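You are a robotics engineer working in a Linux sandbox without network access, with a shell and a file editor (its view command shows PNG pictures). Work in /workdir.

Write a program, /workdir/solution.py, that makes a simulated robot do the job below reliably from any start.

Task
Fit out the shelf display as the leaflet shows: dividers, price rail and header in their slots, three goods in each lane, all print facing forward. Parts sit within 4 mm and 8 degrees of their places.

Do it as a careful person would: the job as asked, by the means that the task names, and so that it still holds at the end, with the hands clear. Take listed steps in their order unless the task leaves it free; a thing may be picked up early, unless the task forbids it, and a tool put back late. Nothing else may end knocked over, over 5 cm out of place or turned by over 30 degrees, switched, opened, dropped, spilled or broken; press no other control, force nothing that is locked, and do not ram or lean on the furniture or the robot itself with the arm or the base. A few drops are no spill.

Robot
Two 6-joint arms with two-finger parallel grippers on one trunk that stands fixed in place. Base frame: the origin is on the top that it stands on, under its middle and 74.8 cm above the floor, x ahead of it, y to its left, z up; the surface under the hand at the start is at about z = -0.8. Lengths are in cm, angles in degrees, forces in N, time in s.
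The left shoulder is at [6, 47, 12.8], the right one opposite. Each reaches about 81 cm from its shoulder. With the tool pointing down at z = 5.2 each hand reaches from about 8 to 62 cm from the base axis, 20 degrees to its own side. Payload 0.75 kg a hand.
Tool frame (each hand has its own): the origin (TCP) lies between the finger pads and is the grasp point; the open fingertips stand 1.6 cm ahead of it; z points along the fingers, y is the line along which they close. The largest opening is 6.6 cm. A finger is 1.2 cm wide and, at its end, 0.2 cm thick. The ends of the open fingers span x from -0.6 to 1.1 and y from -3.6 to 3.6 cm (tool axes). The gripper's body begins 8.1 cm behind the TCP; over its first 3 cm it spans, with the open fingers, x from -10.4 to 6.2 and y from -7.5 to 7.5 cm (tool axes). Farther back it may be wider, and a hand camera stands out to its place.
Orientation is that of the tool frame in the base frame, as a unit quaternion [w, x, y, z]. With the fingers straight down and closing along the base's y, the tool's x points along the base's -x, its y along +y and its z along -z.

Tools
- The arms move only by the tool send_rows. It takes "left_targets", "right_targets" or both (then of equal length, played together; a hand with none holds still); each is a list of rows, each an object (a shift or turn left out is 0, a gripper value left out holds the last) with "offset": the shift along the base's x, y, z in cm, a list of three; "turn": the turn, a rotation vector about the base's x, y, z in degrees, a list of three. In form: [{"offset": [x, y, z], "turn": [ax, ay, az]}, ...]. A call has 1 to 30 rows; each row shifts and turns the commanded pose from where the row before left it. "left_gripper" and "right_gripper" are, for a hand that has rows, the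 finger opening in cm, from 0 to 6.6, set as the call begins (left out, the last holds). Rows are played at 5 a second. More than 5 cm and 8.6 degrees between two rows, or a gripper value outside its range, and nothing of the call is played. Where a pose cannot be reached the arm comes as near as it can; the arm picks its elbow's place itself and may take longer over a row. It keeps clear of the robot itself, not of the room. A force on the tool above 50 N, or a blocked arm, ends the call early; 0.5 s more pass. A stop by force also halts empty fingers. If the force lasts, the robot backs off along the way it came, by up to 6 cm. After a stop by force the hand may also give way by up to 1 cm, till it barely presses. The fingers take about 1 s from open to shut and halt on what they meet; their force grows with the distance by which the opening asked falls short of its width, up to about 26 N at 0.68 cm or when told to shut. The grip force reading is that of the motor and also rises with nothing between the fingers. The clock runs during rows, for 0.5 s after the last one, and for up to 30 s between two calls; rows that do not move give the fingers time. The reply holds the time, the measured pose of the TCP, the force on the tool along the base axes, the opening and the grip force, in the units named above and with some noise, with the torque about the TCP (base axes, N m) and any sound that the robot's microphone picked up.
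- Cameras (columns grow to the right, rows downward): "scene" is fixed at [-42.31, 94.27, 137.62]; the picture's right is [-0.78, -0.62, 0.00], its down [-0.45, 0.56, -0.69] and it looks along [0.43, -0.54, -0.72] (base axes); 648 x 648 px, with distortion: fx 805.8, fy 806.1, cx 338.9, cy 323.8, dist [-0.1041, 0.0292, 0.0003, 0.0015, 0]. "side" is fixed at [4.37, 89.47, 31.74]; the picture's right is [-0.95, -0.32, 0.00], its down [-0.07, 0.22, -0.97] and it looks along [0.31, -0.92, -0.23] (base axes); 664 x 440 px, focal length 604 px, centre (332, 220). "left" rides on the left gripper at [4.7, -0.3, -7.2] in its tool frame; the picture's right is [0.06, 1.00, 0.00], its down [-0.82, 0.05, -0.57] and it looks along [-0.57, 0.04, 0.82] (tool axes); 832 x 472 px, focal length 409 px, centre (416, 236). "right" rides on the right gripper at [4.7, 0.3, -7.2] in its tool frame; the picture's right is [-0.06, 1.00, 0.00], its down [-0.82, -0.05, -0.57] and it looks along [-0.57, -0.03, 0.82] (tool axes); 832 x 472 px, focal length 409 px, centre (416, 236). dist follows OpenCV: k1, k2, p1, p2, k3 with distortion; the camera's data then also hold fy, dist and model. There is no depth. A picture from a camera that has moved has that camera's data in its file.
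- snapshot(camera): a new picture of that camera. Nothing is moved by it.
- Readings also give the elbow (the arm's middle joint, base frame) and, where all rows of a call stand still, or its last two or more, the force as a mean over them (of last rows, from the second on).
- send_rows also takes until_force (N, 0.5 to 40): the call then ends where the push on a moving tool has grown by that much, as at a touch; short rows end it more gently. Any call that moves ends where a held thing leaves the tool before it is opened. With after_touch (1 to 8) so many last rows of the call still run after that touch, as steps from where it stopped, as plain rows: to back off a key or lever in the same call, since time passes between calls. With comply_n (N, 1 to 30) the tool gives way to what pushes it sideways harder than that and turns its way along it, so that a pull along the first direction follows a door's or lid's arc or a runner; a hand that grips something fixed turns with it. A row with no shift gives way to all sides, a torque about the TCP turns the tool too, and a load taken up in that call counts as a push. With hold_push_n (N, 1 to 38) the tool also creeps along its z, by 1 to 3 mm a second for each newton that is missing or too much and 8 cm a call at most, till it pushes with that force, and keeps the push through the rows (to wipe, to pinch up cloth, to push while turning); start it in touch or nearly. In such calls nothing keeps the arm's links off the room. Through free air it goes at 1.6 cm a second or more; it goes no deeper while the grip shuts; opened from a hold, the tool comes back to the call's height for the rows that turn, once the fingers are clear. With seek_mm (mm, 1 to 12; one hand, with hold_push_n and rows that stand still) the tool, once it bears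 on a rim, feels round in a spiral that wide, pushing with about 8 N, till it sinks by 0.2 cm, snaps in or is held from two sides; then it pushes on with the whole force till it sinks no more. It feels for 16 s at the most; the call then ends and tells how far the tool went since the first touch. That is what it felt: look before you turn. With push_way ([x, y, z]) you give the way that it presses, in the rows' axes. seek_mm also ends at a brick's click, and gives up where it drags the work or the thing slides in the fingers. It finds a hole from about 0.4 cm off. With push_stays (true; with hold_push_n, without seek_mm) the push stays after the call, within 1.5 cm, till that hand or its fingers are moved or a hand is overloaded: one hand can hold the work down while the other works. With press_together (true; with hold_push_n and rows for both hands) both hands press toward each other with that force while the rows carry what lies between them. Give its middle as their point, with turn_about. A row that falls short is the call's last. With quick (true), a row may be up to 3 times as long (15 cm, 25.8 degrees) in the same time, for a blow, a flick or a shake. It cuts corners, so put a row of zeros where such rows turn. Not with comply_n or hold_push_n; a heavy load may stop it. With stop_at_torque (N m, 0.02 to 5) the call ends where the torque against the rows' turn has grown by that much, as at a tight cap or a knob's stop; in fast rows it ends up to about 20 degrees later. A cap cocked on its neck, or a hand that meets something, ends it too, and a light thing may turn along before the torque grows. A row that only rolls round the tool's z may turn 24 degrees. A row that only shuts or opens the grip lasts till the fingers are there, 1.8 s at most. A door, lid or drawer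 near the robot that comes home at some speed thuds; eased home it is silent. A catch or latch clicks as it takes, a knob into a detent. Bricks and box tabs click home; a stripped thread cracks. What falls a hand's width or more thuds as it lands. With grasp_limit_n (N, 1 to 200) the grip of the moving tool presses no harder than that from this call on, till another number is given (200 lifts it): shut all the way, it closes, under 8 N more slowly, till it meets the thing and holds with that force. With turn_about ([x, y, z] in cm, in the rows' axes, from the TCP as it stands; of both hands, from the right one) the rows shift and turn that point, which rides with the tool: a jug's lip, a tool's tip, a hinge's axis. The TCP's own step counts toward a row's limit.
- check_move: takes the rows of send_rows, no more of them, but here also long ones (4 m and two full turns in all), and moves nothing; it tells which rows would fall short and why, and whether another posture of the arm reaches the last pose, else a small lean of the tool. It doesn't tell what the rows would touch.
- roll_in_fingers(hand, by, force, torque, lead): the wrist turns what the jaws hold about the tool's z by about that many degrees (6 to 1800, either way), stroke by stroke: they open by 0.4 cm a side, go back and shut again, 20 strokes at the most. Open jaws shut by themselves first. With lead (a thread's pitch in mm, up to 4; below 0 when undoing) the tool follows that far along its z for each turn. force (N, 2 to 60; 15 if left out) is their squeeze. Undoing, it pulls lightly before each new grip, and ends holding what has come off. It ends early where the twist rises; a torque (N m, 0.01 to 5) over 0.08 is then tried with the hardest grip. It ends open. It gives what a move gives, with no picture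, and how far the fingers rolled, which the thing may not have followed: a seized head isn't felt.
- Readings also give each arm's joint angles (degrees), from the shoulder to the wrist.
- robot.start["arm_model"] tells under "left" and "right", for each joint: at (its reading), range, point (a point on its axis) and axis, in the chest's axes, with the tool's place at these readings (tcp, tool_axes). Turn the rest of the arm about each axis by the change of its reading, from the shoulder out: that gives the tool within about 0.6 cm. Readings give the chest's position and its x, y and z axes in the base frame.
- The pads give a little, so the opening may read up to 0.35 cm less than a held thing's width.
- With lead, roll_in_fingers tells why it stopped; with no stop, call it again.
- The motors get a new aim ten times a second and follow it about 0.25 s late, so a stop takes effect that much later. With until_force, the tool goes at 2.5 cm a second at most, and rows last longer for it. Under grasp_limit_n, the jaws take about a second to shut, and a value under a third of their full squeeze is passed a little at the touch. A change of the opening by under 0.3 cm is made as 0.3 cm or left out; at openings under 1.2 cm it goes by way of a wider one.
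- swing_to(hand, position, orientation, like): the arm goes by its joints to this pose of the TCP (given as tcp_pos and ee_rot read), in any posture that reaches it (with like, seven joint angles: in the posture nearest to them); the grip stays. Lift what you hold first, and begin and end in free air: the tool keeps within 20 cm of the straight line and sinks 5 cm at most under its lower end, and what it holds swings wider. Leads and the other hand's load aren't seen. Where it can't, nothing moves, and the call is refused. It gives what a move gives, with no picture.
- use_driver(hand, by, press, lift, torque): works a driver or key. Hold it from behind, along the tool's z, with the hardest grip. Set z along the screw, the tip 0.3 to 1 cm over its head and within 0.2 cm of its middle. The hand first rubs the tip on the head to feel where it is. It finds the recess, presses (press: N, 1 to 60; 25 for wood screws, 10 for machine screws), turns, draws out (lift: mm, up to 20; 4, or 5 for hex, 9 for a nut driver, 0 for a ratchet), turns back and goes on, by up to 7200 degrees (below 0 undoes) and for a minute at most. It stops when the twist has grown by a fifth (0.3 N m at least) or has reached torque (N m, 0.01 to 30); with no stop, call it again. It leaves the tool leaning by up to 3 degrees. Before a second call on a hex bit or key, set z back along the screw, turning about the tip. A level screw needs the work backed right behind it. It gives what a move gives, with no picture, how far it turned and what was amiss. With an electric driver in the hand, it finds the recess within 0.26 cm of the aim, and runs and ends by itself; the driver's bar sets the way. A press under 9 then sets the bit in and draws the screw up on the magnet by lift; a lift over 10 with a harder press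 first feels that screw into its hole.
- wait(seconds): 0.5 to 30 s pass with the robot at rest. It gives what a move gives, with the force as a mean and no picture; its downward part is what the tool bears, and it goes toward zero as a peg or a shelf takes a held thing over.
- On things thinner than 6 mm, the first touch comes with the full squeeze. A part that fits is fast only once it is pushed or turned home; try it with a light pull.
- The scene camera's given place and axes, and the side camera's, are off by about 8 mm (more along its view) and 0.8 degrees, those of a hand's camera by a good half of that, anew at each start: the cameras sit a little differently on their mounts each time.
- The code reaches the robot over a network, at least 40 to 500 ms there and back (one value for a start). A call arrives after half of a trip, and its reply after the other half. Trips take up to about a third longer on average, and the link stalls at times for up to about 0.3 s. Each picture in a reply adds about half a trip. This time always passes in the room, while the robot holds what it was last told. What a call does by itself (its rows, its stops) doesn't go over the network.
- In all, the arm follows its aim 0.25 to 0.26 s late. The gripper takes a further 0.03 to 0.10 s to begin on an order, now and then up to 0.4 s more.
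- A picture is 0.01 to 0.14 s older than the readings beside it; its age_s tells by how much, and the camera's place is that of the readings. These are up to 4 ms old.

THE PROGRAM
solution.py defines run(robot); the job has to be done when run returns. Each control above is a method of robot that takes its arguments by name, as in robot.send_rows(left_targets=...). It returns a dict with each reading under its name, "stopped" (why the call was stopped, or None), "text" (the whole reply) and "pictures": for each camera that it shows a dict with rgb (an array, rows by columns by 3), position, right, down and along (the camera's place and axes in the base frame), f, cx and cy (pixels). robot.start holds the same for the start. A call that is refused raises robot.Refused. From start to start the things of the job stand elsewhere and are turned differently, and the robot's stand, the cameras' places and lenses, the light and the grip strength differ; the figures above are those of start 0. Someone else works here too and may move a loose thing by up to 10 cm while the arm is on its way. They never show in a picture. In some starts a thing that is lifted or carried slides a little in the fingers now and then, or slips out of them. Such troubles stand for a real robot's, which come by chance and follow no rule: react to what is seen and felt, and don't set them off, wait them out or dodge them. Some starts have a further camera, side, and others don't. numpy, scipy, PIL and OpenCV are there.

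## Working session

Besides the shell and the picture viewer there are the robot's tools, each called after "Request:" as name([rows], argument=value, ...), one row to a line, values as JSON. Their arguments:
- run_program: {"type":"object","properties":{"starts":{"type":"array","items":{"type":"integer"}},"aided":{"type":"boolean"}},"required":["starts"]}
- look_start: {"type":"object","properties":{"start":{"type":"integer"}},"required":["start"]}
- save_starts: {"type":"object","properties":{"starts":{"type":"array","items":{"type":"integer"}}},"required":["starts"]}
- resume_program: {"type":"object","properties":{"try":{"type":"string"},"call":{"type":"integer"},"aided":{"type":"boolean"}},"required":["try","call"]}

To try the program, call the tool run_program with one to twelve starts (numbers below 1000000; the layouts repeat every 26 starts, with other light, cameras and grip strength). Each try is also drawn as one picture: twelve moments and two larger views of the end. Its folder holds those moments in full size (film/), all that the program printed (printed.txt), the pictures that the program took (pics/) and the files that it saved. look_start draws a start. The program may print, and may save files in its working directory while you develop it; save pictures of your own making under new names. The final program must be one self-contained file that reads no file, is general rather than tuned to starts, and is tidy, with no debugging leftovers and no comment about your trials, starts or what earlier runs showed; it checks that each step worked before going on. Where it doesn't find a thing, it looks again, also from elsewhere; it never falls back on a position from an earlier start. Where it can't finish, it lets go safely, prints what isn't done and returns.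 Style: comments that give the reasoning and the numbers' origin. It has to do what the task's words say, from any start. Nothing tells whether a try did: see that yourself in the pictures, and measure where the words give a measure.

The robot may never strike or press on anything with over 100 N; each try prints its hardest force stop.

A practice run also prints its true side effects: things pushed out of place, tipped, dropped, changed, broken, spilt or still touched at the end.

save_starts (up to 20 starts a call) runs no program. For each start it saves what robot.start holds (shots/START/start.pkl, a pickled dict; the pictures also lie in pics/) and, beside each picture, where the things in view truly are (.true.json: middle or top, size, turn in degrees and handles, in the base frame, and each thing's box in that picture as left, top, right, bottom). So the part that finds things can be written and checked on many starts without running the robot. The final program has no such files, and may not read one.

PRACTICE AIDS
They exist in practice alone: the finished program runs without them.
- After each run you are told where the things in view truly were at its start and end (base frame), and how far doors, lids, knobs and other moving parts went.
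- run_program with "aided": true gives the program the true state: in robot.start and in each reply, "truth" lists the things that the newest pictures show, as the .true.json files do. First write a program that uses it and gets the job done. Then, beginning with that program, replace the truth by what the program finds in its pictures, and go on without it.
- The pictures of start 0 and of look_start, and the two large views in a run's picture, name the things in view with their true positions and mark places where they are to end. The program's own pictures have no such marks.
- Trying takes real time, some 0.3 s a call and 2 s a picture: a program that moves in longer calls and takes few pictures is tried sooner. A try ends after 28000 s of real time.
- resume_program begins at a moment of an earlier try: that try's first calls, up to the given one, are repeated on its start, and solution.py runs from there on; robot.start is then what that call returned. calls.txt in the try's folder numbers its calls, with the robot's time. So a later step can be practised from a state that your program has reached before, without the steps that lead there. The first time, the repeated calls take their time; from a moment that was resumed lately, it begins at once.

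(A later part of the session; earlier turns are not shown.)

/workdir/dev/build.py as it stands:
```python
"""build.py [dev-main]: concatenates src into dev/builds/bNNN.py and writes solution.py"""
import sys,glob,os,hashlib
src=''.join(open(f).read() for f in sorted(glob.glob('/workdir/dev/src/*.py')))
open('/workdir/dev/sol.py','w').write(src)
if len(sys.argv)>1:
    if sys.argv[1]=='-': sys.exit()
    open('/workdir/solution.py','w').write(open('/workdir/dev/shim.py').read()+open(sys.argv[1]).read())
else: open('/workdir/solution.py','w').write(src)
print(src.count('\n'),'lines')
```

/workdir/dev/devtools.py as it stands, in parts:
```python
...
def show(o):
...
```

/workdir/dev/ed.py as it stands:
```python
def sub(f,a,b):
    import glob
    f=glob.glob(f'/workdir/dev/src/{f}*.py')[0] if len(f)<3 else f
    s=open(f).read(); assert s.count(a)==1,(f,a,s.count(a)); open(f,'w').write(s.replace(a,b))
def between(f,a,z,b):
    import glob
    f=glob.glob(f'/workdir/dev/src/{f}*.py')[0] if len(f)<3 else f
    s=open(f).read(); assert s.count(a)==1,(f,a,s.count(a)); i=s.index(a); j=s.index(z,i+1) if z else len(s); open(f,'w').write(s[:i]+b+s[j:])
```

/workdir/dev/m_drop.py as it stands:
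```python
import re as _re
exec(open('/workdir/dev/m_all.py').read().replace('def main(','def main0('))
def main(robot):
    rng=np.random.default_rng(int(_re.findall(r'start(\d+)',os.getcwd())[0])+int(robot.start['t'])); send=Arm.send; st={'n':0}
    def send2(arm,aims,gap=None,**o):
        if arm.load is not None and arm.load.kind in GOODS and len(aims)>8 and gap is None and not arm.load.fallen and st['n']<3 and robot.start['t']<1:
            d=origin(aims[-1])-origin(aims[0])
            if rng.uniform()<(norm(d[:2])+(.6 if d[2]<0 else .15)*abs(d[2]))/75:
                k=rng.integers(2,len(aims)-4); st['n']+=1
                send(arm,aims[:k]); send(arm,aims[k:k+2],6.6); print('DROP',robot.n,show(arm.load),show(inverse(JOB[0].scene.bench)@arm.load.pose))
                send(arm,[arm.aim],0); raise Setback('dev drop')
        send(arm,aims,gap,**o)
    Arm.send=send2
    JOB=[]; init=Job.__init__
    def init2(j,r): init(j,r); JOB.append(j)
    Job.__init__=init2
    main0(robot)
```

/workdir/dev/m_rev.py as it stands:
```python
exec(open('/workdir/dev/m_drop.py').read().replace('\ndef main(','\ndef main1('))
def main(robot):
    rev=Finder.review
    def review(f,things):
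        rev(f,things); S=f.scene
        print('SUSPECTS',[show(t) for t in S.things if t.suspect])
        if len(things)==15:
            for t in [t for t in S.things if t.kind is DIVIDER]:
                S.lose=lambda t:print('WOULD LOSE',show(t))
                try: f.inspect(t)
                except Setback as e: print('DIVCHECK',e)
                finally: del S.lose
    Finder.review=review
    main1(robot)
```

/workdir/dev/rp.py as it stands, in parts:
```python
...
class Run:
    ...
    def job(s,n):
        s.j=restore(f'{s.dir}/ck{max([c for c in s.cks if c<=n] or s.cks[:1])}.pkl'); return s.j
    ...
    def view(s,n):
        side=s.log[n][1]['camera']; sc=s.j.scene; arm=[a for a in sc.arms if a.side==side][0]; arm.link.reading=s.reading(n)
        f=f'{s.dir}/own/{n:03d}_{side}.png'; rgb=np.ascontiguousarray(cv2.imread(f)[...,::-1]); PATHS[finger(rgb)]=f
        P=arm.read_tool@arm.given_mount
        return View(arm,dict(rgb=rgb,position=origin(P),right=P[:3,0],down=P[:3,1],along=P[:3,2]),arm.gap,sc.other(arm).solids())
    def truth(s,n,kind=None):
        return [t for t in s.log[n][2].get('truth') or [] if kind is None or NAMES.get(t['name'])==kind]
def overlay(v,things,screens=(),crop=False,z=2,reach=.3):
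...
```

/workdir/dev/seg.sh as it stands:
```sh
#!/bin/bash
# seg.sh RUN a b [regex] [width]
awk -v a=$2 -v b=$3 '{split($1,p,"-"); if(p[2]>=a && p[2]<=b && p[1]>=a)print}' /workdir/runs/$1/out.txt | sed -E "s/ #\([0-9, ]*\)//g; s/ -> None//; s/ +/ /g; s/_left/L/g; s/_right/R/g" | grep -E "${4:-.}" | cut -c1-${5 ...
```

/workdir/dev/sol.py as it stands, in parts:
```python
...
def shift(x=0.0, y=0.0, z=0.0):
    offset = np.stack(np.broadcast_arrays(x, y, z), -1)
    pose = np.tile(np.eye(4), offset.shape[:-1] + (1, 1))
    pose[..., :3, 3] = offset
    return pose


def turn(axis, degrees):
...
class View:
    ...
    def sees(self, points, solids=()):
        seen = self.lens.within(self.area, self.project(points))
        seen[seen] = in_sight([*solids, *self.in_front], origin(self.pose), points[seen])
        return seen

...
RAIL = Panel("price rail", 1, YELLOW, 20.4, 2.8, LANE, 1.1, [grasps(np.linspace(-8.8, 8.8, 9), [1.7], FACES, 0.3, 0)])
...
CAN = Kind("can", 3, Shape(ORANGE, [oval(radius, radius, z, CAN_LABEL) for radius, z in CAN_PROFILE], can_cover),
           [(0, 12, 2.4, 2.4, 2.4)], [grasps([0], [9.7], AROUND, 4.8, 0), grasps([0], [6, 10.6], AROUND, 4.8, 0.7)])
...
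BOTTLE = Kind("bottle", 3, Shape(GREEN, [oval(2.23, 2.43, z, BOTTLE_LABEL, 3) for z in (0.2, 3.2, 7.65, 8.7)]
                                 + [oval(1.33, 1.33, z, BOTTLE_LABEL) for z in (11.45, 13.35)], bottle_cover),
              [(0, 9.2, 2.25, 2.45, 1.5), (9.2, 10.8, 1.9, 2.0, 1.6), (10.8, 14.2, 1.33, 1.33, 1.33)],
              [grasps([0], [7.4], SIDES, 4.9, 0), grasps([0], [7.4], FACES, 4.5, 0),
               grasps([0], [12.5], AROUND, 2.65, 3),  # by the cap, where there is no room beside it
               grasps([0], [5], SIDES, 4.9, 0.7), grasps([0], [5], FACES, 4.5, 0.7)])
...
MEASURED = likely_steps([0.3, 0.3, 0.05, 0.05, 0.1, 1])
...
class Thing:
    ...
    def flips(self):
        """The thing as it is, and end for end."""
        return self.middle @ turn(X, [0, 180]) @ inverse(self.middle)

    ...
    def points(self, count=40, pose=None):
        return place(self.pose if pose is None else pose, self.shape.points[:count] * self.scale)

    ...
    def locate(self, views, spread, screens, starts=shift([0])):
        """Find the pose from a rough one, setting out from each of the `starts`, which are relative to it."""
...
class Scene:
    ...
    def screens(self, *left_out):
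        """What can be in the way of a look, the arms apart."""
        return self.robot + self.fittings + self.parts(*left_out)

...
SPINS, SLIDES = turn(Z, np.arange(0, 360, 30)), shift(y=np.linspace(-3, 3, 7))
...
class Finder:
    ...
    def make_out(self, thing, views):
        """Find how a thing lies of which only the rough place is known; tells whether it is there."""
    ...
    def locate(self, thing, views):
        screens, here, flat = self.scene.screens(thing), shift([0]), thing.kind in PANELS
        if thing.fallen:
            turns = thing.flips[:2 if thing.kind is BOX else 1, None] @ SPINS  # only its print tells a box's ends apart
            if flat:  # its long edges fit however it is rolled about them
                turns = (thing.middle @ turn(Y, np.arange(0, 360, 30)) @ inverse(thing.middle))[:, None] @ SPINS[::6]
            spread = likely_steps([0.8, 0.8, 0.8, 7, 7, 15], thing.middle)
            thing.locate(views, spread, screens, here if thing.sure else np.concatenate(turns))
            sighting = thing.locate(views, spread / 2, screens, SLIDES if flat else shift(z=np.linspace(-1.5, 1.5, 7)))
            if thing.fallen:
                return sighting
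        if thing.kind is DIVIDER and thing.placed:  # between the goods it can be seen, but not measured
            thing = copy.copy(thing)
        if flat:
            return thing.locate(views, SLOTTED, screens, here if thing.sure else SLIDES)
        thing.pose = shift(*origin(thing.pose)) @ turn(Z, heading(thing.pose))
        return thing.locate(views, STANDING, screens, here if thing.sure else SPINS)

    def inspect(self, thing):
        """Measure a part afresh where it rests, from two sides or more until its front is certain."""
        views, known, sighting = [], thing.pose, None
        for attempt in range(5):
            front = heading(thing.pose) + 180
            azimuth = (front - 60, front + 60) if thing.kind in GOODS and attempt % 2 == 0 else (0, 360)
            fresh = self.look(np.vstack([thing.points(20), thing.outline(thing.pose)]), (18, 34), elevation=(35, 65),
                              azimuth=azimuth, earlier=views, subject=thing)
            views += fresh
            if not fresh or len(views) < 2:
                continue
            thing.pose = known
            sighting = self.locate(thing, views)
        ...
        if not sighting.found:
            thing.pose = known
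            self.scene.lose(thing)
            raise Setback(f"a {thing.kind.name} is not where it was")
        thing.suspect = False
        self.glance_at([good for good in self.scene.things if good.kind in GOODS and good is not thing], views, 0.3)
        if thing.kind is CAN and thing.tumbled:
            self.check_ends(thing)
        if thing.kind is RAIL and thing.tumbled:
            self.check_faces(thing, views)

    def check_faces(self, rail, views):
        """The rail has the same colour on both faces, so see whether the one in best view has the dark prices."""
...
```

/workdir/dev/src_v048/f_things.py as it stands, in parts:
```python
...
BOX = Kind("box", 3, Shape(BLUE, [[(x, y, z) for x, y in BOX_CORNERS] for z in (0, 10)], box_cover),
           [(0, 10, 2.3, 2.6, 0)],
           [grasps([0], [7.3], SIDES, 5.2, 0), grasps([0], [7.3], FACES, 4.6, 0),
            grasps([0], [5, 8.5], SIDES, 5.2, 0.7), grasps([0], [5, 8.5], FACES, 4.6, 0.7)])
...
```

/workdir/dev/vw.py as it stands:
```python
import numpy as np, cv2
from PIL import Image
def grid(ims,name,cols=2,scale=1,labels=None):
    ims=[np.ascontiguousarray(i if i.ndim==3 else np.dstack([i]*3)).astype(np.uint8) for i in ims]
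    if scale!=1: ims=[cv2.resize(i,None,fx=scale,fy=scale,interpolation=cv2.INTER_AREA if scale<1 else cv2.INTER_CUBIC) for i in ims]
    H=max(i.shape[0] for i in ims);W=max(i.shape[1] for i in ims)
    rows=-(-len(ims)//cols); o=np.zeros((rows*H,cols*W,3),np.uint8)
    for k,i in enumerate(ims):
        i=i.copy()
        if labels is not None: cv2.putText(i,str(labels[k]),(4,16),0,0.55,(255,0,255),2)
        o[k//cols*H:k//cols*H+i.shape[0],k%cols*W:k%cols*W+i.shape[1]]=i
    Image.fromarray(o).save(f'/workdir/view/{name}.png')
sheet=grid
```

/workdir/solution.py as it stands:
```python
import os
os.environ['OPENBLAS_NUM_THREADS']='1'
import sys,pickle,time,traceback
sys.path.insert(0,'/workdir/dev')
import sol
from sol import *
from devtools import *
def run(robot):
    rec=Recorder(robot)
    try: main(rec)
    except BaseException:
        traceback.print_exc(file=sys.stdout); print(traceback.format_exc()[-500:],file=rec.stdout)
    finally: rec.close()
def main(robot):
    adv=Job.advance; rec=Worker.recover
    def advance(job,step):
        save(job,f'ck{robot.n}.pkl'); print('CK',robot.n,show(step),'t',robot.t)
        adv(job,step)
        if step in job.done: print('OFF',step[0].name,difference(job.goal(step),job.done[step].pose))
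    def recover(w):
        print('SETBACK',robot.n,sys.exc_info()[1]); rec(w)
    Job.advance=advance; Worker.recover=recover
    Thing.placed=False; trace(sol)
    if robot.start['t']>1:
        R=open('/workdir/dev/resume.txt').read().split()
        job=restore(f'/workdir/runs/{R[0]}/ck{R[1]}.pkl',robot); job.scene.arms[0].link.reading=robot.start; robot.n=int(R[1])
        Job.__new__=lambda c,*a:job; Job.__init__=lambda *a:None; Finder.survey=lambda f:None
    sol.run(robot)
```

```bash
cd /workdir/dev; bash seg.sh 049_start20 427 462 "locate bottle|make_out" 200 | head -12; bash seg.sh 049_start20 472 498 "locate box<1|make_out" 200 | head -24; cat > t62.py <<'EOF'
from rp import *
R=Run('050_start20'); j=R.job(570); S=j.scene
b=[t for t in S.things if t.kind is BOTTLE and t.fallen][0]; print(show(b),b.sure,b.tumbled); p=b.pose
for ns in ((556,559),(561,563),(572,574),(600,604),(606,608)):
    V=[R.view(n) for n in ns]; b.pose=p; b.sure=False
    S.things.remove(b); print(j.finder.make_out(b,V),show(b),j.finder.locate(b,V)); S.things.append(b)
sheet([overlay(R.view(n),[b],S.screens(b),True) for n in (556,559,561,563,572,574)],'a',3,1)
EOF
OPENBLAS_NUM_THREADS=1 python3 t62.py
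```

```text
 441-441 locate bottle<29.41 -12.59 3.24 h-127.4 l20.3> [435R,437R,439R,441R] [33] -> [0.311,0.578,0.003,False] <29.26 -14.06 4.12 h-76.0 l37.9> (1.2s)
 441-441 locate bottle<29.26 -14.06 4.12 h-76.0 l37.9> [435R,437R,439R,441R] [33] -> [0.315,0.585,0.023,False] <29.22 -13.99 4.13 h-78.2 l38.0> (0.7s)
 441-441 locate bottle<29.04 -7.08 11.51 h119.8 l146.0> [435R,437R,439R,441R] [33] -> [0.344,0.531,0.011,True] <29.55 -6.35 9.24 h129.0 l121.5> (1.1s)
 441-441 locate bottle<29.55 -6.35 9.24 h129.0 l121.5> [435R,437R,439R,441R] [33] -> [0.347,0.529,0.017,True] <29.57 -6.47 9.17 h129.7 l120.3> (0.7s)
 441-441 make_out bottle<31.04 -14.89 4.33 h-44.1 l39.5> [435R,437R,439R,441R] -> True (4.2s)
 445-445 locate bottle<29.57 -6.47 9.17 h129.7 l120.3> [443R,445R] [33] -> [0.234,0.521,0.008,False] <29.50 -6.43 9.08 h129.7 l120.3> 
 449-449 locate bottle<29.57 -6.47 9.17 h129.7 l120.3> [447R,449R] [33] -> [0.293,0.637,-0.007,True] <29.54 -5.33 9.54 h116.3 l117.9> (0.6s)
 449-449 locate bottle<29.54 -5.33 9.54 h116.3 l117.9> [447R,449R] [33] -> [0.327,0.645,0.003,True] <29.53 -5.30 9.41 h107.1 l117.6> 
 451-451 locate bottle<29.57 -6.47 9.17 h129.7 l120.3> [447R,449R,451R] [33] -> [0.306,0.615,-0.001,True] <29.62 -5.22 9.63 h114.6 l117.9> (0.9s)
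 451-451 locate bottle<29.62 -5.22 9.63 h114.6 l117.9> [447R,449R,451R] [33] -> [0.320,0.619,0.005,True] <29.59 -5.17 9.54 h111.4 l117.2> (0.5s)
 454-454 locate bottle<29.57 -6.47 9.17 h129.7 l120.3> [447R,449R,451R,454R] [33] -> [0.352,0.550,0.060,True] <29.60 -6.78 8.70 h83.0 l119.2> (1.3s)
 454-454 locate bottle<29.60 -6.78 8.70 h83.0 l119.2> [447R,449R,451R,454R] [33] -> [0.373,0.552,0.062,True] <29.61 -6.84 8.72 h83.6 l119.6> (0.8s)
 486-486 make_out box<23.17 -19.72 -0.11 h-52.8 l21.7> [480R,482R,484R,486R] -> True (6.4s)
 491-491 locate box<15.71 -18.74 8.80 h80.9 l179.2> [488R,491R] [35] -> [0.531,0.408,0.020,True] <15.82 -18.77 -0.81 h124.8 l0.6> (1.0s)
 491-491 locate box<15.82 -18.77 -0.81 h124.8 l0.6> [488R,491R] [35] -> [0.541,0.403,0.019,True] <15.78 -18.82 -0.81 h125.1 l0.6> 
 491-491 locate box<15.78 -18.82 -0.81 h125.1 l0.0> [488R,491R] [35] -> [0.538,0.410,0.016,True] <15.75 -18.79 -0.78 h125.2 l0.0> (0.5s)
 493-493 locate box<15.71 -18.74 8.80 h80.9 l179.2> [488R,491R,493R] [35] -> [0.428,0.269,0.046,True] <15.73 -18.80 8.77 h-15.3 l179.3> (1.3s)
 493-493 locate box<15.73 -18.80 8.77 h-15.3 l179.3> [488R,491R,493R] [35] -> [0.430,0.274,0.046,True] <15.75 -18.79 8.78 h-15.9 l179.4> 
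bottle<29.61 -6.50 9.03 h87.2 l122.6> True True
True bottle<29.35 -14.19 4.27 h-86.7 l58.0> Sighting(edges=np.float64(0.6471955480726626), colour=np.float64(0.60354205694149), lead=np.float64(-0.00785552383521082), found=np.True_)
True bottle<29.26 -14.24 4.23 h-92.8 l57.5> Sighting(edges=np.float64(0.6677051199032779), colour=np.float64(0.6962401265952107), lead=np.float64(0.01630453980255331), found=np.True_)
True bottle<29.28 -14.18 4.22 h-92.7 l57.8> Sighting(edges=np.float64(0.6505858155617733), colour=np.float64(0.6954924176368639), lead=np.float64(0.005869660478821093), found=np.True_)
True bottle<29.38 -14.30 4.39 h-145.6 l57.9> Sighting(edges=np.float64(0.6556600455435052), colour=np.float64(0.69227791248878), lead=np.float64(0.012605490727337076), found=np.True_)
True bottle<29.57 -12.67 5.50 h-138.7 l90.8> Sighting(edges=np.float64(0.3224907573407545), colour=np.float64(0.6472724923513452), lead=np.float64(0.0013908868617626968), found=np.True_)
```

View /workdir/view/a.png

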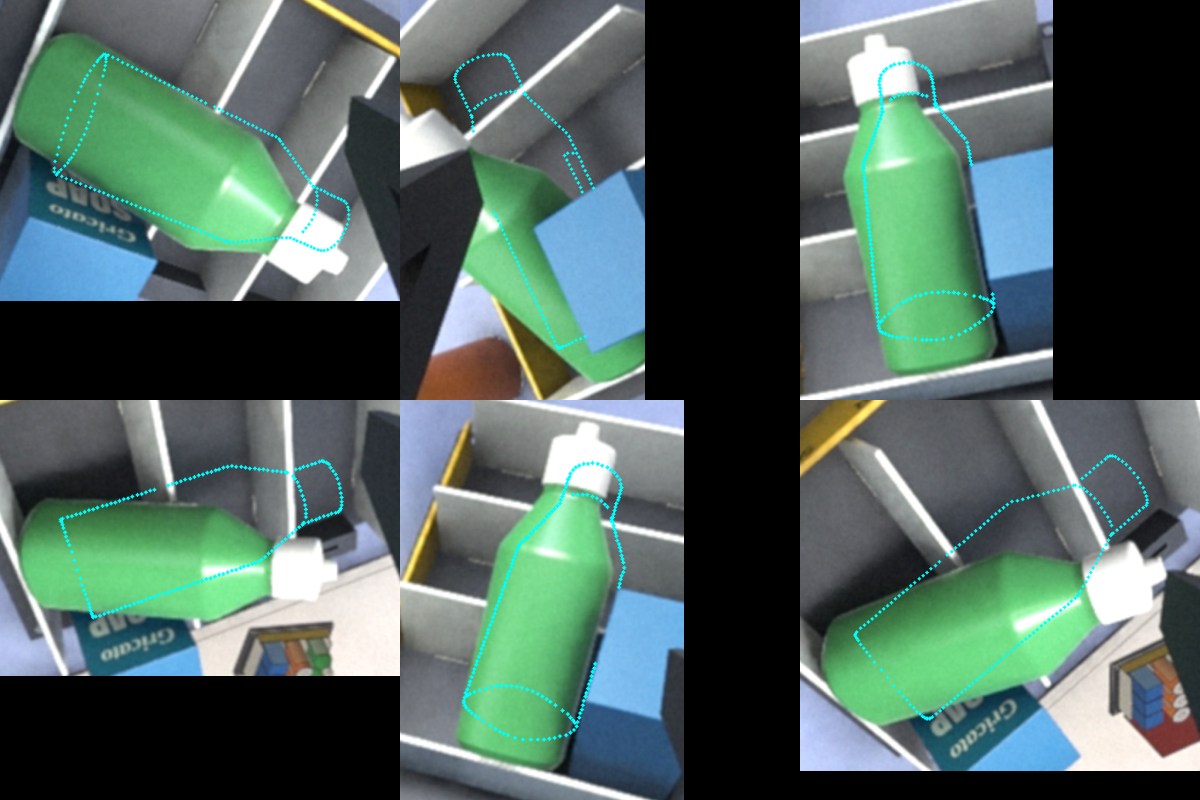

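```bash
cd /workdir/dev; grep -n "tumbled" src_v032/*.py src_v036/*.py | cut -c1-170; sed -n '/^def box_cover/,/^def header_cover/p' src/f_things.py; cat > t63.py <<'EOF'
from rp import *
R=Run('049_start20'); j=R.job(490); S=j.scene
for n in (478,486,488,491,493,498): print(n,[(np.round(t['centre'],1).tolist(),t['tilt'],t['yaw']) for t in R.truth(n,'box')])
print([show(t) for t in S.things if t.kind is BOX])
j=R.job(499); S=j.scene
B=[t for t in S.things if t.kind is BOX]
sheet([cv2.resize(overlay(R.view(n),B,()),None,fx=.38,fy=.38,interpolation=cv2.INTER_AREA) for n in (486,488,491,493)],'a',2,1)
EOF
OPENBLAS_NUM_THREADS=1 python3 t63.py
```

```text
src_v032/f_things.py:173:        self.tumbled = False  # whether it has fallen, so that it may be the other way up than it seems
src_v032/i_find.py:151:        trials, solids, good.tumbled = [], self.scene.obstacles(), True
src_v032/i_find.py:202:        if thing.kind is CAN and thing.tumbled:
src_v032/i_find.py:214:                light, can.tumbled = views[0].colours(views[0].project(spots)).mean(-1), False
src_v036/f_things.py:183:        self.tumbled = False  # whether it has fallen, so that it may be the other way up than it seems
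src_v036/i_find.py:152:        trials, solids, good.tumbled = [], self.scene.obstacles(), True
src_v036/i_find.py:203:        if thing.kind is CAN and thing.tumbled:
src_v036/i_find.py:215:                light, can.tumbled = views[0].colours(views[0].project(spots)).mean(-1), False
def box_cover(x, y, z):
    if x < -2.299:  # the front: a white wave under large white letters
        return 0.0 if z < 2.75 else 0.15 if 3.9 < z < 7.4 and abs(y) < 1.8 else 0.85
    return 0.0 if x > 2.299 and 0.65 < z < 3.65 and abs(y) < 2.15 else 1.0  # the back has a bar code


def can_cover(x, y, z):
    if 2.1 < z < 10.1 and np.degrees(np.arctan2(abs(y), -x)) < CAN_LABEL:
        return 0.5 if z < 4.3 else 0.15
    return float(0.27 < z < 11.7)  # both ends are bare metal


def bottle_cover(x, y, z):
    return 0.1 if 3.2 < z < 7.65 and np.degrees(np.arctan2(abs(y), -x)) < BOTTLE_LABEL else float(z < 11.45)


def header_cover(x, y, z):
478 [([23.8, -20.7, 4.1], 0, 44.0), ([15.9, -18.7, 4.1], 0, 35.0), ([26.8, -37.2, 4.1], 0, -124.0)]
486 [([23.8, -20.7, 4.1], 0, 44.0), ([15.9, -18.7, 4.1], 0, 35.0), ([26.8, -37.2, 4.1], 0, -124.0)]
488 [([23.8, -20.7, 4.1], 0, 44.0), ([15.9, -18.7, 4.1], 0, 35.0), ([26.8, -37.2, 4.1], 0, -124.0)]
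491 [([23.8, -20.7, 4.1], 0, 44.0), ([15.9, -18.7, 4.1], 0, 35.0), ([26.8, -37.2, 4.1], 0, -124.0)]
493 [([23.8, -20.7, 4.1], 0, 44.0), ([15.9, -18.7, 4.1], 0, 35.0), ([26.8, -37.2, 4.1], 0, -124.0)]
498 [([23.8, -20.7, 4.1], 0, 44.0), ([15.9, -18.7, 4.1], 0, 35.0), ([26.8, -37.2, 4.1], 0, -124.0)]
['box<26.65 -37.22 -0.86 h-32.5 l0.0>', 'box<15.71 -18.74 8.80 h80.9 l179.2>', 'box<23.51 -20.76 -0.82 h135.8 l0.0>']
```

View /workdir/view/a.png

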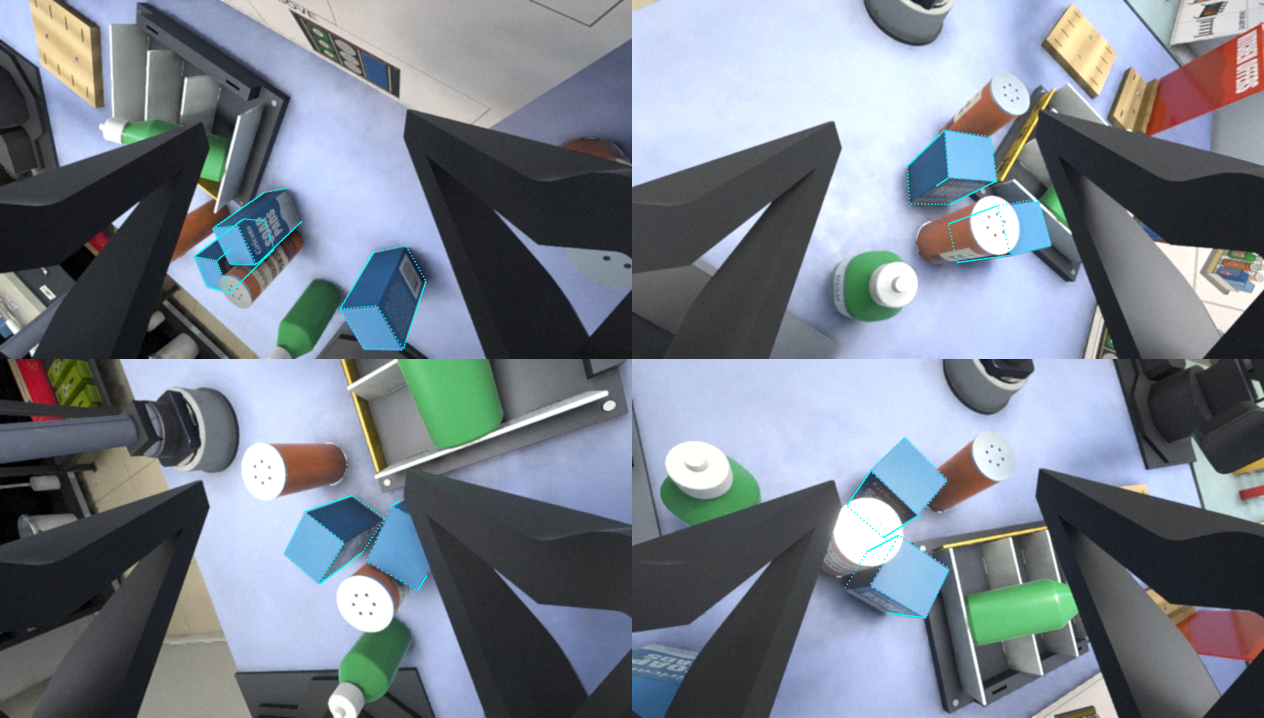

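```bash
cd /workdir/dev; cat > e44.py <<'EOF'
from ed import *
sub('i','''        if thing.fallen:
            turns = thing.flips[:2 if thing.kind is BOX else 1, None] @ SPINS  # only its print tells a box's ends apart
''','''        if thing.fallen or thing.tumbled and not thing.sure:
            turns = thing.flips[:1 if thing.kind is CAN else 2, None] @ SPINS  # a can's ends need a look of their own
''')
sub('i','''        views, known, sighting = [], thing.pose, None
''','''        views, known, sighting = [], thing.pose, None
        thing.sure &= not thing.fallen  # it may have rolled, or have been misjudged
''')
EOF
PYTHONPATH=. python3 e44.py; python3 build.py -; cat > t62.py <<'EOF'
from rp import *
R=Run('050_start20'); j=R.job(570); S=j.scene
b=[t for t in S.things if t.kind is BOTTLE and t.fallen][0]; print(show(b),b.sure,b.tumbled); p=b.pose
for ns in ((556,559),(561,563),(572,574),(600,604),(606,608)):
    V=[R.view(n) for n in ns]; b.pose=p; b.sure=False
    print(show(j.finder.locate(b,V)),show(b))
R=Run('049_start20'); j=R.job(490); S=j.scene
b=[t for t in S.things if t.kind is BOX and t.fallen][0]; p=b.pose
V=[R.view(n) for n in (488,491,493)]
for q in (p,shift(15.75,-18.79,-.78)@turn(Z,125)):
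    for sure in (0,1):
        b.pose=q; b.sure=sure; print(sure,show(j.finder.locate(b,V)),show(b))
for v in V:
    b.pose=shift(15.75,-18.79,-.78)@turn(Z,125); print(v.sees(b.points(),S.screens(b)).mean(),show(b.locate([v],MEASURED/5,S.screens(b))))
EOF
OPENBLAS_NUM_THREADS=1 python3 t62.py
```

```text
bottle<29.61 -6.50 9.03 h87.2 l122.6> True True
[0.646,0.607,-0.002,True] bottle<29.29 -14.19 4.24 h-91.2 l57.7>
[0.669,0.696,0.019,True] bottle<29.26 -14.25 4.23 h-96.6 l57.7>
[0.651,0.698,0.010,True] bottle<29.29 -14.15 4.22 h-92.0 l57.5>
[0.650,0.692,0.014,True] bottle<29.38 -14.30 4.42 h-144.8 l58.1>
[0.622,0.572,-0.016,True] bottle<29.44 -14.42 4.65 h-89.5 l60.0>
0 [0.423,0.264,0.046,True] box<15.75 -18.83 8.81 h-20.1 l179.5>
1 [0.423,0.264,0.046,True] box<15.75 -18.83 8.81 h-20.1 l179.5>
0 [0.423,0.266,0.047,True] box<15.75 -18.83 8.82 h-18.1 l179.3>
1 [0.458,0.231,0.044,True] box<15.79 -18.80 -0.76 h125.8 l0.0>
1.0 [0.551,0.296,0.021,True]
1.0 [0.512,0.329,0.000,True]
0.825 [0.276,-0.381,0.022,False]
```

```bash
cd /workdir/dev; cat > e45.py <<'EOF'
from ed import *
sub('i','''        if thing.fallen or thing.tumbled and not thing.sure:
''','''        if thing.fallen or thing.tumbled:
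''')
sub('i','''        thing.sure &= not thing.fallen  # it may have rolled, or have been misjudged
''','''        thing.sure &= not (thing.fallen or thing.tumbled)  # it may have rolled, or have been misjudged as it lay
''')
sub('i','''        if thing.kind is RAIL and thing.tumbled:
            self.check_faces(thing, views)
''','''        elif thing.kind is RAIL and thing.tumbled:
            self.check_faces(thing, views)
        elif thing.sure and not thing.fallen:
            thing.tumbled = False
''')
EOF
PYTHONPATH=. python3 e45.py; python3 build.py m_rev.py; awk 'length>120{print FILENAME": "FNR}' src/*.py
```

```text
2476 lines
```

Request:
run_program(starts=[3,20,4,6,9,14,19,22], aided=true)

```text
start 3: the program ran to its end; ended at 2556 s after 1000 calls; force stops 0; side effects: none; picture: runs/051_start3/film.png
truly, at the start (base frame, cm): shelf divider middle [25.9, 37.6, 3.5], turned 5.0 degrees; shelf divider middle [26.2, 33.5, 3.5], turned 5.0 degrees; shelf divider middle [26.6, 29.4, 3.5], turned 5.0 degrees; shelf divider middle [26.9, 25.2, 3.5], turned 5.0 degrees; price rail middle [38.9, 32.5, 2.3], turned -85.0 degrees; header board middle [43.8, 32.9, 10.8], turned -85.0 degrees; dish soap bottle middle [30.1, -39.7, 7.2], turned 22.0 degrees; dish soap bottle middle [18.6, -32.7, 7.2], turned 168.0 degrees; dish soap bottle middle [25.1, -23.5, 7.2], turned -139.0 degrees; scouring powder can middle [12.8, -2.8, 6.0], turned 63.0 degrees; scouring powder can middle [35.0, -18.1, 6.0], turned 138.0 degrees; scouring powder can middle [44.6, -17.6, 6.0], turned 58.0 degrees; soap pad box middle [43.4, -39.8, 5.0], turned -13.0 degrees; soap pad box middle [20.1, -14.4, 5.0], turned 56.0 degrees; soap pad box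 middle [52.7, -33.8, 5.0], turned -7.0 degrees; leaflet middle [59.5, 2.1, 12.9], turned -85.0 degrees
truly, at the end (base frame, cm): shelf divider middle [33.5, 13.2, 3.5], turned 5.0 degrees; shelf divider middle [34.0, 6.4, 3.5], turned 5.0 degrees; shelf divider middle [34.6, -0.4, 3.5], turned 5.0 degrees; shelf divider middle [35.2, -7.2, 3.5], turned 5.0 degrees; price rail middle [26.0, 2.3, 2.3], turned -85.0 degrees; header board middle [43.4, 3.7, 10.8], turned -85.0 degrees; dish soap bottle middle [28.3, 9.4, 8.8], turned -89.0 degrees; dish soap bottle middle [33.6, 9.9, 8.8], turned -83.0 degrees; dish soap bottle middle [39.1, 10.1, 8.8], turned -84.0 degrees; scouring powder can middle [34.3, 3.0, 7.7], turned -85.0 degrees; scouring powder can middle [39.7, 3.4, 7.7], turned -84.0 degrees; scouring powder can middle [28.9, 2.4, 7.7], turned -84.0 degrees; soap pad box middle [29.4, -4.3, 6.6], turned -85.0 degrees; soap pad box middle [40.3, -3.4, 6.6], turned -85.0 degrees; soap pad box middle [34.9, -3.9, 6.6], turned -85.0 degrees

start 20: the program ran to its end; ended at 2525 s after 929 calls; force stops 0; side effects: sd soap was dropped, not set down; sd pads was dropped, not set down; sd pads was dropped, not set down; picture: runs/051_start20/film.png
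truly, at the start (base frame, cm): shelf divider middle [26.3, 29.8, 2.7], turned -3.0 degrees; shelf divider middle [26.1, 26.0, 2.7], turned -3.0 degrees; shelf divider middle [26.0, 22.2, 2.7], turned -3.0 degrees; shelf divider middle [25.8, 18.3, 2.7], turned -3.0 degrees; price rail middle [38.8, 23.4, 1.7], turned -93.0 degrees; header board middle [43.3, 23.2, 9.4], turned -93.0 degrees; dish soap bottle middle [46.6, -52.8, 6.1], turned 104.0 degrees; dish soap bottle middle [15.2, -31.8, 6.1], turned -54.0 degrees; dish soap bottle middle [37.0, -32.6, 6.1], turned -136.0 degrees; scouring powder can middle [15.5, -11.2, 5.1], turned -115.0 degrees; scouring powder can middle [20.0, -23.6, 5.1], turned 52.0 degrees; scouring powder can middle [46.2, -42.9, 5.1], turned 43.0 degrees; soap pad box middle [38.0, -20.2, 4.1], turned -9.0 degrees; soap pad box middle [30.5, -20.4, 4.1], turned 2.0 degrees; soap pad box middle [26.8, -37.2, 4.1], turned -124.0 degrees; leaflet middle [54.3, -13.2, 13.2], turned -91.0 degrees
truly, at the end (base frame, cm): shelf divider middle [30.6, 4.3, 2.7], turned -3.0 degrees; shelf divider middle [30.3, -2.1, 2.7], turned -3.0 degrees; shelf divider middle [29.6, -14.7, 2.7], turned -3.0 degrees; shelf divider middle [30.0, -8.3, 2.7], turned -3.0 degrees; price rail middle [22.5, -4.8, 1.7], turned -93.0 degrees; header board middle [43.3, 23.2, 9.4], turned -93.0 degrees; dish soap bottle middle [46.6, -52.8, 6.1], turned 104.0 degrees; dish soap bottle middle [15.2, -31.8, 6.1], turned -54.0 degrees; dish soap bottle middle [35.3, 0.8, 7.6], turned -93.0 degrees; scouring powder can middle [35.0, -5.5, 6.6], turned -93.0 degrees; scouring powder can middle [20.0, -23.6, 5.1], turned 52.0 degrees; scouring powder can middle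 [46.2, -42.9, 5.1], turned 43.0 degrees; soap pad box middle [37.8, -22.7, 1.5], turned 0.0 degrees; soap pad box middle [29.3, -20.4, 4.1], turned -6.0 degrees; soap pad box middle [34.8, -11.7, 5.6], turned -93.0 degrees; leaflet middle [56.0, -12.9, 13.2], turned -91.0 degrees

start 4: the program ran to its end; ended at 2695 s after 1061 calls; force stops 0; side effects: none; picture: runs/051_start4/film.png
truly, at the start (base frame, cm): shelf divider middle [31.4, 35.5, 3.0], turned 3.0 degrees; shelf divider middle [31.6, 31.4, 3.0], turned 3.0 degrees; shelf divider middle [31.8, 27.4, 3.0], turned 3.0 degrees; shelf divider middle [32.1, 23.3, 3.0], turned 3.0 degrees; price rail middle [44.3, 30.1, 1.9], turned -87.0 degrees; header board middle [49.1, 30.4, 10.1], turned -87.0 degrees; dish soap bottle middle [37.7, -31.8, 6.6], turned -73.0 degrees; dish soap bottle middle [26.8, -31.3, 6.6], turned 154.0 degrees; dish soap bottle middle [45.9, -15.6, 6.6], turned 22.0 degrees; scouring powder can middle [16.1, 7.0, 5.5], turned -178.0 degrees; scouring powder can middle [22.4, -2.6, 5.5], turned -108.0 degrees; scouring powder can middle [46.3, -23.7, 5.5], turned 46.0 degrees; soap pad box middle [17.0, -22.8, 4.4], turned -56.0 degrees; soap pad box middle [33.8, -20.4, 4.4], turned -111.0 degrees; soap pad box middle [58.8, -38.2, 4.4], turned 65.0 degrees; leaflet middle [64.3, 2.1, 13.1], turned -87.0 degrees
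truly, at the end (base frame, cm): shelf divider middle [38.4, 10.8, 3.0], turned 3.0 degrees; shelf divider middle [38.8, 4.1, 3.0], turned 3.0 degrees; shelf divider middle [39.1, -2.6, 3.0], turned 3.0 degrees; shelf divider middle [39.5, -9.3, 3.0], turned 3.0 degrees; price rail middle [30.7, 0.3, 1.9], turned -87.0 degrees; header board middle [47.5, 1.2, 10.1], turned -87.0 degrees; dish soap bottle middle [38.6, 7.5, 8.2], turned -92.0 degrees; dish soap bottle middle [43.7, 7.7, 8.2], turned -91.0 degrees; dish soap bottle middle [33.4, 7.2, 8.2], turned -86.0 degrees; scouring powder can middle [38.9, 0.8, 7.1], turned -86.0 degrees; scouring powder can middle [44.1, 1.0, 7.1], turned -87.0 degrees; scouring powder can middle [33.7, 0.4, 7.1], turned -87.0 degrees; soap pad box middle [34.2, -6.1, 6.1], turned -86.0 degrees; soap pad box middle [44.6, -5.6, 6.1], turned -87.0 degrees; soap pad box middle [39.3, -5.9, 6.1], turned -87.0 degrees

start 6: the program ran to its end; ended at 2234 s after 930 calls; force stops 0; side effects: sd pads was dropped, not set down; sd soap was dropped, not set down; sd pads was dropped, not set down; picture: runs/051_start6/film.png
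truly, at the start (base frame, cm): shelf divider middle [32.0, 27.0, 3.2], turned -5.0 degrees; shelf divider middle [31.6, 22.9, 3.2], turned -5.0 degrees; shelf divider middle [31.3, 18.8, 3.2], turned -5.0 degrees; shelf divider middle [30.9, 14.6, 3.2], turned -5.0 degrees; price rail middle [43.9, 19.8, 2.1], turned -95.0 degrees; header board middle [48.9, 19.4, 10.6], turned -95.0 degrees; dish soap bottle middle [31.7, -42.7, 6.9], turned -51.0 degrees; dish soap bottle middle [23.0, -37.9, 6.9], turned -161.0 degrees; dish soap bottle middle [27.7, -27.9, 6.9], turned 81.0 degrees; scouring powder can middle [18.2, -15.2, 5.8], turned 107.0 degrees; scouring powder can middle [30.2, -54.2, 5.8], turned -112.0 degrees; scouring powder can middle [36.3, -34.3, 5.8], turned -54.0 degrees; soap pad box middle [10.6, -27.8, 4.7], turned -88.0 degrees; soap pad box middle [17.3, -56.5, 4.7], turned 62.0 degrees; soap pad box middle [44.8, -52.3, 4.7], turned 11.0 degrees; leaflet middle [55.9, -16.4, 12.0], turned -90.0 degrees
truly, at the end (base frame, cm): shelf divider middle [35.4, 1.7, 3.2], turned -5.0 degrees; shelf divider middle [34.8, -5.1, 3.2], turned -5.0 degrees; shelf divider middle [33.6, -18.7, 3.2], turned -5.0 degrees; shelf divider middle [34.2, -11.9, 3.2], turned -5.0 degrees; price rail middle [26.2, -7.8, 2.1], turned -95.0 degrees; header board middle [43.3, -9.3, 10.6], turned -95.0 degrees; dish soap bottle middle [35.1, -1.7, 8.6], turned -94.0 degrees; dish soap bottle middle [40.3, -2.1, 8.6], turned -93.0 degrees; dish soap bottle middle [29.8, -1.4, 8.6], turned -95.0 degrees; scouring powder can middle [34.5, -8.5, 7.4], turned -93.0 degrees; scouring powder can middle [29.3, -8.2, 7.4], turned -95.0 degrees; scouring powder can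 middle [39.8, -9.0, 7.4], turned -94.0 degrees; soap pad box middle [28.6, -15.0, 6.4], turned -94.0 degrees; soap pad box middle [33.9, -15.3, 6.4], turned -97.0 degrees; soap pad box middle [39.1, -15.8, 6.4], turned -95.0 degrees; leaflet middle [57.7, -16.2, 12.0], turned -87.0 degrees

start 9: the program ran to its end; ended at 2477 s after 951 calls; force stops 0; side effects: sd powder was dropped, not set down; picture: runs/051_start9/film.png
truly, at the start (base frame, cm): shelf divider middle [26.4, 34.6, 3.5], turned 3.0 degrees; shelf divider middle [26.6, 30.5, 3.5], turned 3.0 degrees; shelf divider middle [26.8, 26.5, 3.5], turned 3.0 degrees; shelf divider middle [27.0, 22.4, 3.5], turned 3.0 degrees; price rail middle [39.2, 29.2, 2.4], turned -87.0 degrees; header board middle [44.1, 29.5, 10.6], turned -87.0 degrees; dish soap bottle middle [28.3, -43.7, 7.1], turned -178.0 degrees; dish soap bottle middle [47.3, -31.7, 7.1], turned -159.0 degrees; dish soap bottle middle [17.7, -6.7, 7.1], turned 32.0 degrees; scouring powder can middle [21.2, -35.9, 6.0], turned -148.0 degrees; scouring powder can middle [39.6, -36.4, 6.0], turned -163.0 degrees; scouring powder can middle [44.7, -47.8, 6.0], turned -103.0 degrees; soap pad box middle [26.6, -23.8, 4.9], turned 74.0 degrees; soap pad box middle [34.5, -18.1, 4.9], turned 130.0 degrees; soap pad box middle [44.4, -22.4, 4.9], turned -145.0 degrees; leaflet middle [60.5, -3.8, 12.9], turned -88.0 degrees
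truly, at the end (base frame, cm): shelf divider middle [33.2, 9.9, 3.5], turned 3.0 degrees; shelf divider middle [33.6, 3.2, 3.5], turned 3.0 degrees; shelf divider middle [34.0, -3.5, 3.5], turned 4.0 degrees; shelf divider middle [34.4, -10.1, 3.5], turned 3.0 degrees; price rail middle [25.6, -0.6, 2.4], turned -87.0 degrees; header board middle [42.4, 0.3, 10.6], turned -87.0 degrees; dish soap bottle middle [28.1, 6.3, 8.7], turned -87.0 degrees; dish soap bottle middle [33.4, 6.5, 8.7], turned -86.0 degrees; dish soap bottle middle [38.6, 6.7, 8.7], turned -87.0 degrees; scouring powder can middle [28.6, -0.6, 7.6], turned -87.0 degrees; scouring powder can middle [39.0, 0.0, 7.6], turned -87.0 degrees; scouring powder can middle [33.9, -0.2, 7.6], turned -87.0 degrees; soap pad box middle [28.9, -7.1, 6.6], turned -87.0 degrees; soap pad box middle [34.1, -6.9, 6.6], turned -86.0 degrees; soap pad box middle [39.4, -6.6, 6.6], turned -87.0 degrees; leaflet middle [60.5, -3.8, 12.9], turned -88.0 degrees

start 14: the program ran to its end; ended at 2862 s after 1184 calls; force stops 0; side effects: sd soap was dropped, not set down; picture: runs/051_start14/film.png
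truly, at the start (base frame, cm): shelf divider middle [30.7, 28.4, 2.9], turned 1.0 degrees; shelf divider middle [30.7, 24.4, 2.9], turned 1.0 degrees; shelf divider middle [30.8, 20.4, 2.9], turned 1.0 degrees; shelf divider middle [30.9, 16.5, 2.9], turned 1.0 degrees; price rail middle [43.4, 22.7, 1.8], turned -89.0 degrees; header board middle [48.1, 22.7, 9.9], turned -89.0 degrees; dish soap bottle middle [45.8, -30.3, 6.5], turned -154.0 degrees; dish soap bottle middle [20.0, -44.0, 6.5], turned 88.0 degrees; dish soap bottle middle [42.9, -50.7, 6.5], turned 13.0 degrees; scouring powder can middle [5.2, -30.2, 5.4], turned -101.0 degrees; scouring powder can middle [34.4, -34.4, 5.4], turned 22.0 degrees; scouring powder can middle [15.5, -18.2, 5.4], turned -161.0 degrees; soap pad box middle [24.5, -8.2, 4.4], turned -6.0 degrees; soap pad box middle [19.5, -29.6, 4.4], turned 2.0 degrees; soap pad box middle [33.1, -46.0, 4.4], turned 136.0 degrees; leaflet middle [61.9, -9.0, 13.7], turned -89.0 degrees
truly, at the end (base frame, cm): shelf divider middle [36.6, 3.3, 2.9], turned 1.0 degrees; shelf divider middle [36.9, -9.7, 2.9], turned 1.0 degrees; shelf divider middle [36.9, -16.3, 2.9], turned 1.0 degrees; shelf divider middle [36.8, -3.2, 2.9], turned 1.0 degrees; price rail middle [28.8, -6.6, 1.8], turned -89.0 degrees; header board middle [45.2, -6.4, 9.9], turned -89.0 degrees; dish soap bottle middle [31.6, 0.1, 8.0], turned -88.0 degrees; dish soap bottle middle [41.9, 0.2, 8.0], turned -90.0 degrees; dish soap bottle middle [36.7, 0.1, 8.0], turned -87.0 degrees; scouring powder can middle [31.7, -6.6, 7.0], turned -89.0 degrees; scouring powder can middle [41.7, -6.3, 7.0], turned -88.0 degrees; scouring powder can middle [36.8, -6.4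, 7.0], turned -89.0 degrees; soap pad box middle [31.7, -13.2, 6.0], turned -89.0 degrees; soap pad box middle [42.0, -12.8, 6.0], turned -89.0 degrees; soap pad box middle [36.9, -13.1, 6.0], turned -89.0 degrees; leaflet middle [62.2, -8.9, 13.7], turned -88.0 degrees

start 19: the program ran to its end; ended at 2567 s after 1029 calls; force stops 0; side effects: sd powder was dropped, not set down; sd pads was dropped, not set down; sd soap was dropped, not set down; picture: runs/051_start19/film.png
truly, at the start (base frame, cm): shelf divider middle [28.1, 33.6, 3.1], turned 3.0 degrees; shelf divider middle [28.3, 29.5, 3.1], turned 3.0 degrees; shelf divider middle [28.6, 25.3, 3.1], turned 3.0 degrees; shelf divider middle [28.8, 21.2, 3.1], turned 3.0 degrees; price rail middle [40.9, 28.1, 2.0], turned -87.0 degrees; header board middle [45.9, 28.4, 10.5], turned -87.0 degrees; dish soap bottle middle [22.7, -30.9, 6.8], turned -127.0 degrees; dish soap bottle middle [21.7, -20.9, 6.8], turned 136.0 degrees; dish soap bottle middle [17.2, 2.0, 6.8], turned -127.0 degrees; scouring powder can middle [44.1, -23.1, 5.7], turned 87.0 degrees; scouring powder can middle [43.8, -32.0, 5.7], turned -131.0 degrees; scouring powder can middle [23.2, -12.5, 5.7], turned 117.0 degrees; soap pad box middle [23.6, -41.7, 4.6], turned 87.0 degrees; soap pad box middle [57.3, -30.8, 4.6], turned -3.0 degrees; soap pad box middle [37.4, -47.7, 4.6], turned -18.0 degrees; leaflet middle [59.1, -3.5, 11.7], turned -84.0 degrees
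truly, at the end (base frame, cm): shelf divider middle [35.0, 9.0, 3.1], turned 3.0 degrees; shelf divider middle [35.4, 2.1, 3.1], turned 3.0 degrees; shelf divider middle [36.2, -11.5, 3.1], turned 3.0 degrees; shelf divider middle [35.8, -4.7, 3.1], turned 4.0 degrees; price rail middle [27.2, -1.7, 2.0], turned -87.0 degrees; header board middle [44.7, -0.8, 10.5], turned -87.0 degrees; dish soap bottle middle [29.9, 5.3, 8.5], turned -87.0 degrees; dish soap bottle middle [35.2, 5.6, 8.5], turned -87.0 degrees; dish soap bottle middle [40.5, 5.8, 8.5], turned -87.0 degrees; scouring powder can middle [30.3, -1.6, 7.4], turned -88.0 degrees; scouring powder can middle [41.0, -1.0, 7.4], turned -88.0 degrees; scouring powder can middle [35.6, -1.2, 7.4], turned -87.0 degrees; soap pad box middle [36.1, -8.1, 6.3], turned -87.0 degrees; soap pad box middle [30.7, -8.4, 6.3], turned -88.0 degrees; soap pad box middle [41.5, -7.8, 6.3], turned -87.0 degrees; leaflet middle [59.2, -3.5, 11.7], turned -83.0 degrees

start 22: the program ran to its end; ended at 2641 s after 1018 calls; force stops 0; side effects: none; picture: runs/051_start22/film.png
truly, at the start (base frame, cm): shelf divider middle [35.9, 23.3, 2.9], turned -7.0 degrees; shelf divider middle [35.5, 19.5, 2.9], turned -7.0 degrees; shelf divider middle [35.0, 15.8, 2.9], turned -7.0 degrees; shelf divider middle [34.6, 12.1, 2.9], turned -7.0 degrees; price rail middle [47.9, 16.2, 1.9], turned -97.0 degrees; header board middle [52.4, 15.7, 9.5], turned -97.0 degrees; dish soap bottle middle [41.9, -45.7, 6.2], turned -4.0 degrees; dish soap bottle middle [36.2, -37.9, 6.2], turned -147.0 degrees; dish soap bottle middle [21.1, -49.4, 6.2], turned 172.0 degrees; scouring powder can middle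 [21.8, -17.4, 5.2], turned -121.0 degrees; scouring powder can middle [14.4, -11.4, 5.2], turned 21.0 degrees; scouring powder can middle [55.2, -48.6, 5.2], turned 128.0 degrees; soap pad box middle [27.4, -31.6, 4.3], turned -44.0 degrees; soap pad box middle [13.3, -31.1, 4.3], turned -76.0 degrees; soap pad box middle [43.5, -30.0, 4.3], turned -24.0 degrees; leaflet middle [61.8, -17.7, 13.3], turned -97.0 degrees
truly, at the end (base frame, cm): shelf divider middle [38.4, -2.6, 2.9], turned -7.0 degrees; shelf divider middle [36.2, -20.9, 2.9], turned -7.0 degrees; shelf divider middle [36.9, -14.8, 2.9], turned -7.0 degrees; shelf divider middle [37.7, -8.7, 2.9], turned -7.0 degrees; price rail middle [29.8, -10.8, 1.9], turned -97.0 degrees; header board middle [45.2, -12.7, 9.5], turned -97.0 degrees; dish soap bottle middle [38.0, -5.5, 7.7], turned -96.0 degrees; dish soap bottle middle [42.9, -6.1, 7.7], turned -98.0 degrees; dish soap bottle middle [33.3, -5.0, 7.7], turned -92.0 degrees; scouring powder can middle [32.5, -11.2, 6.7], turned -96.0 degrees; scouring powder can middle [37.4, -11.7, 6.7], turned -98.0 degrees; scouring powder can middle [42.1, -12.3, 6.7], turned -97.0 degrees; soap pad box middle [36.4, -17.8, 5.8], turned -97.0 degrees; soap pad box middle [31.8, -17.2, 5.8], turned -97.0 degrees; soap pad box middle [41.3, -18.5, 5.8], turned -97.0 degrees; leaflet middle [61.8, -17.7, 13.3], turned -97.0 degrees
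```

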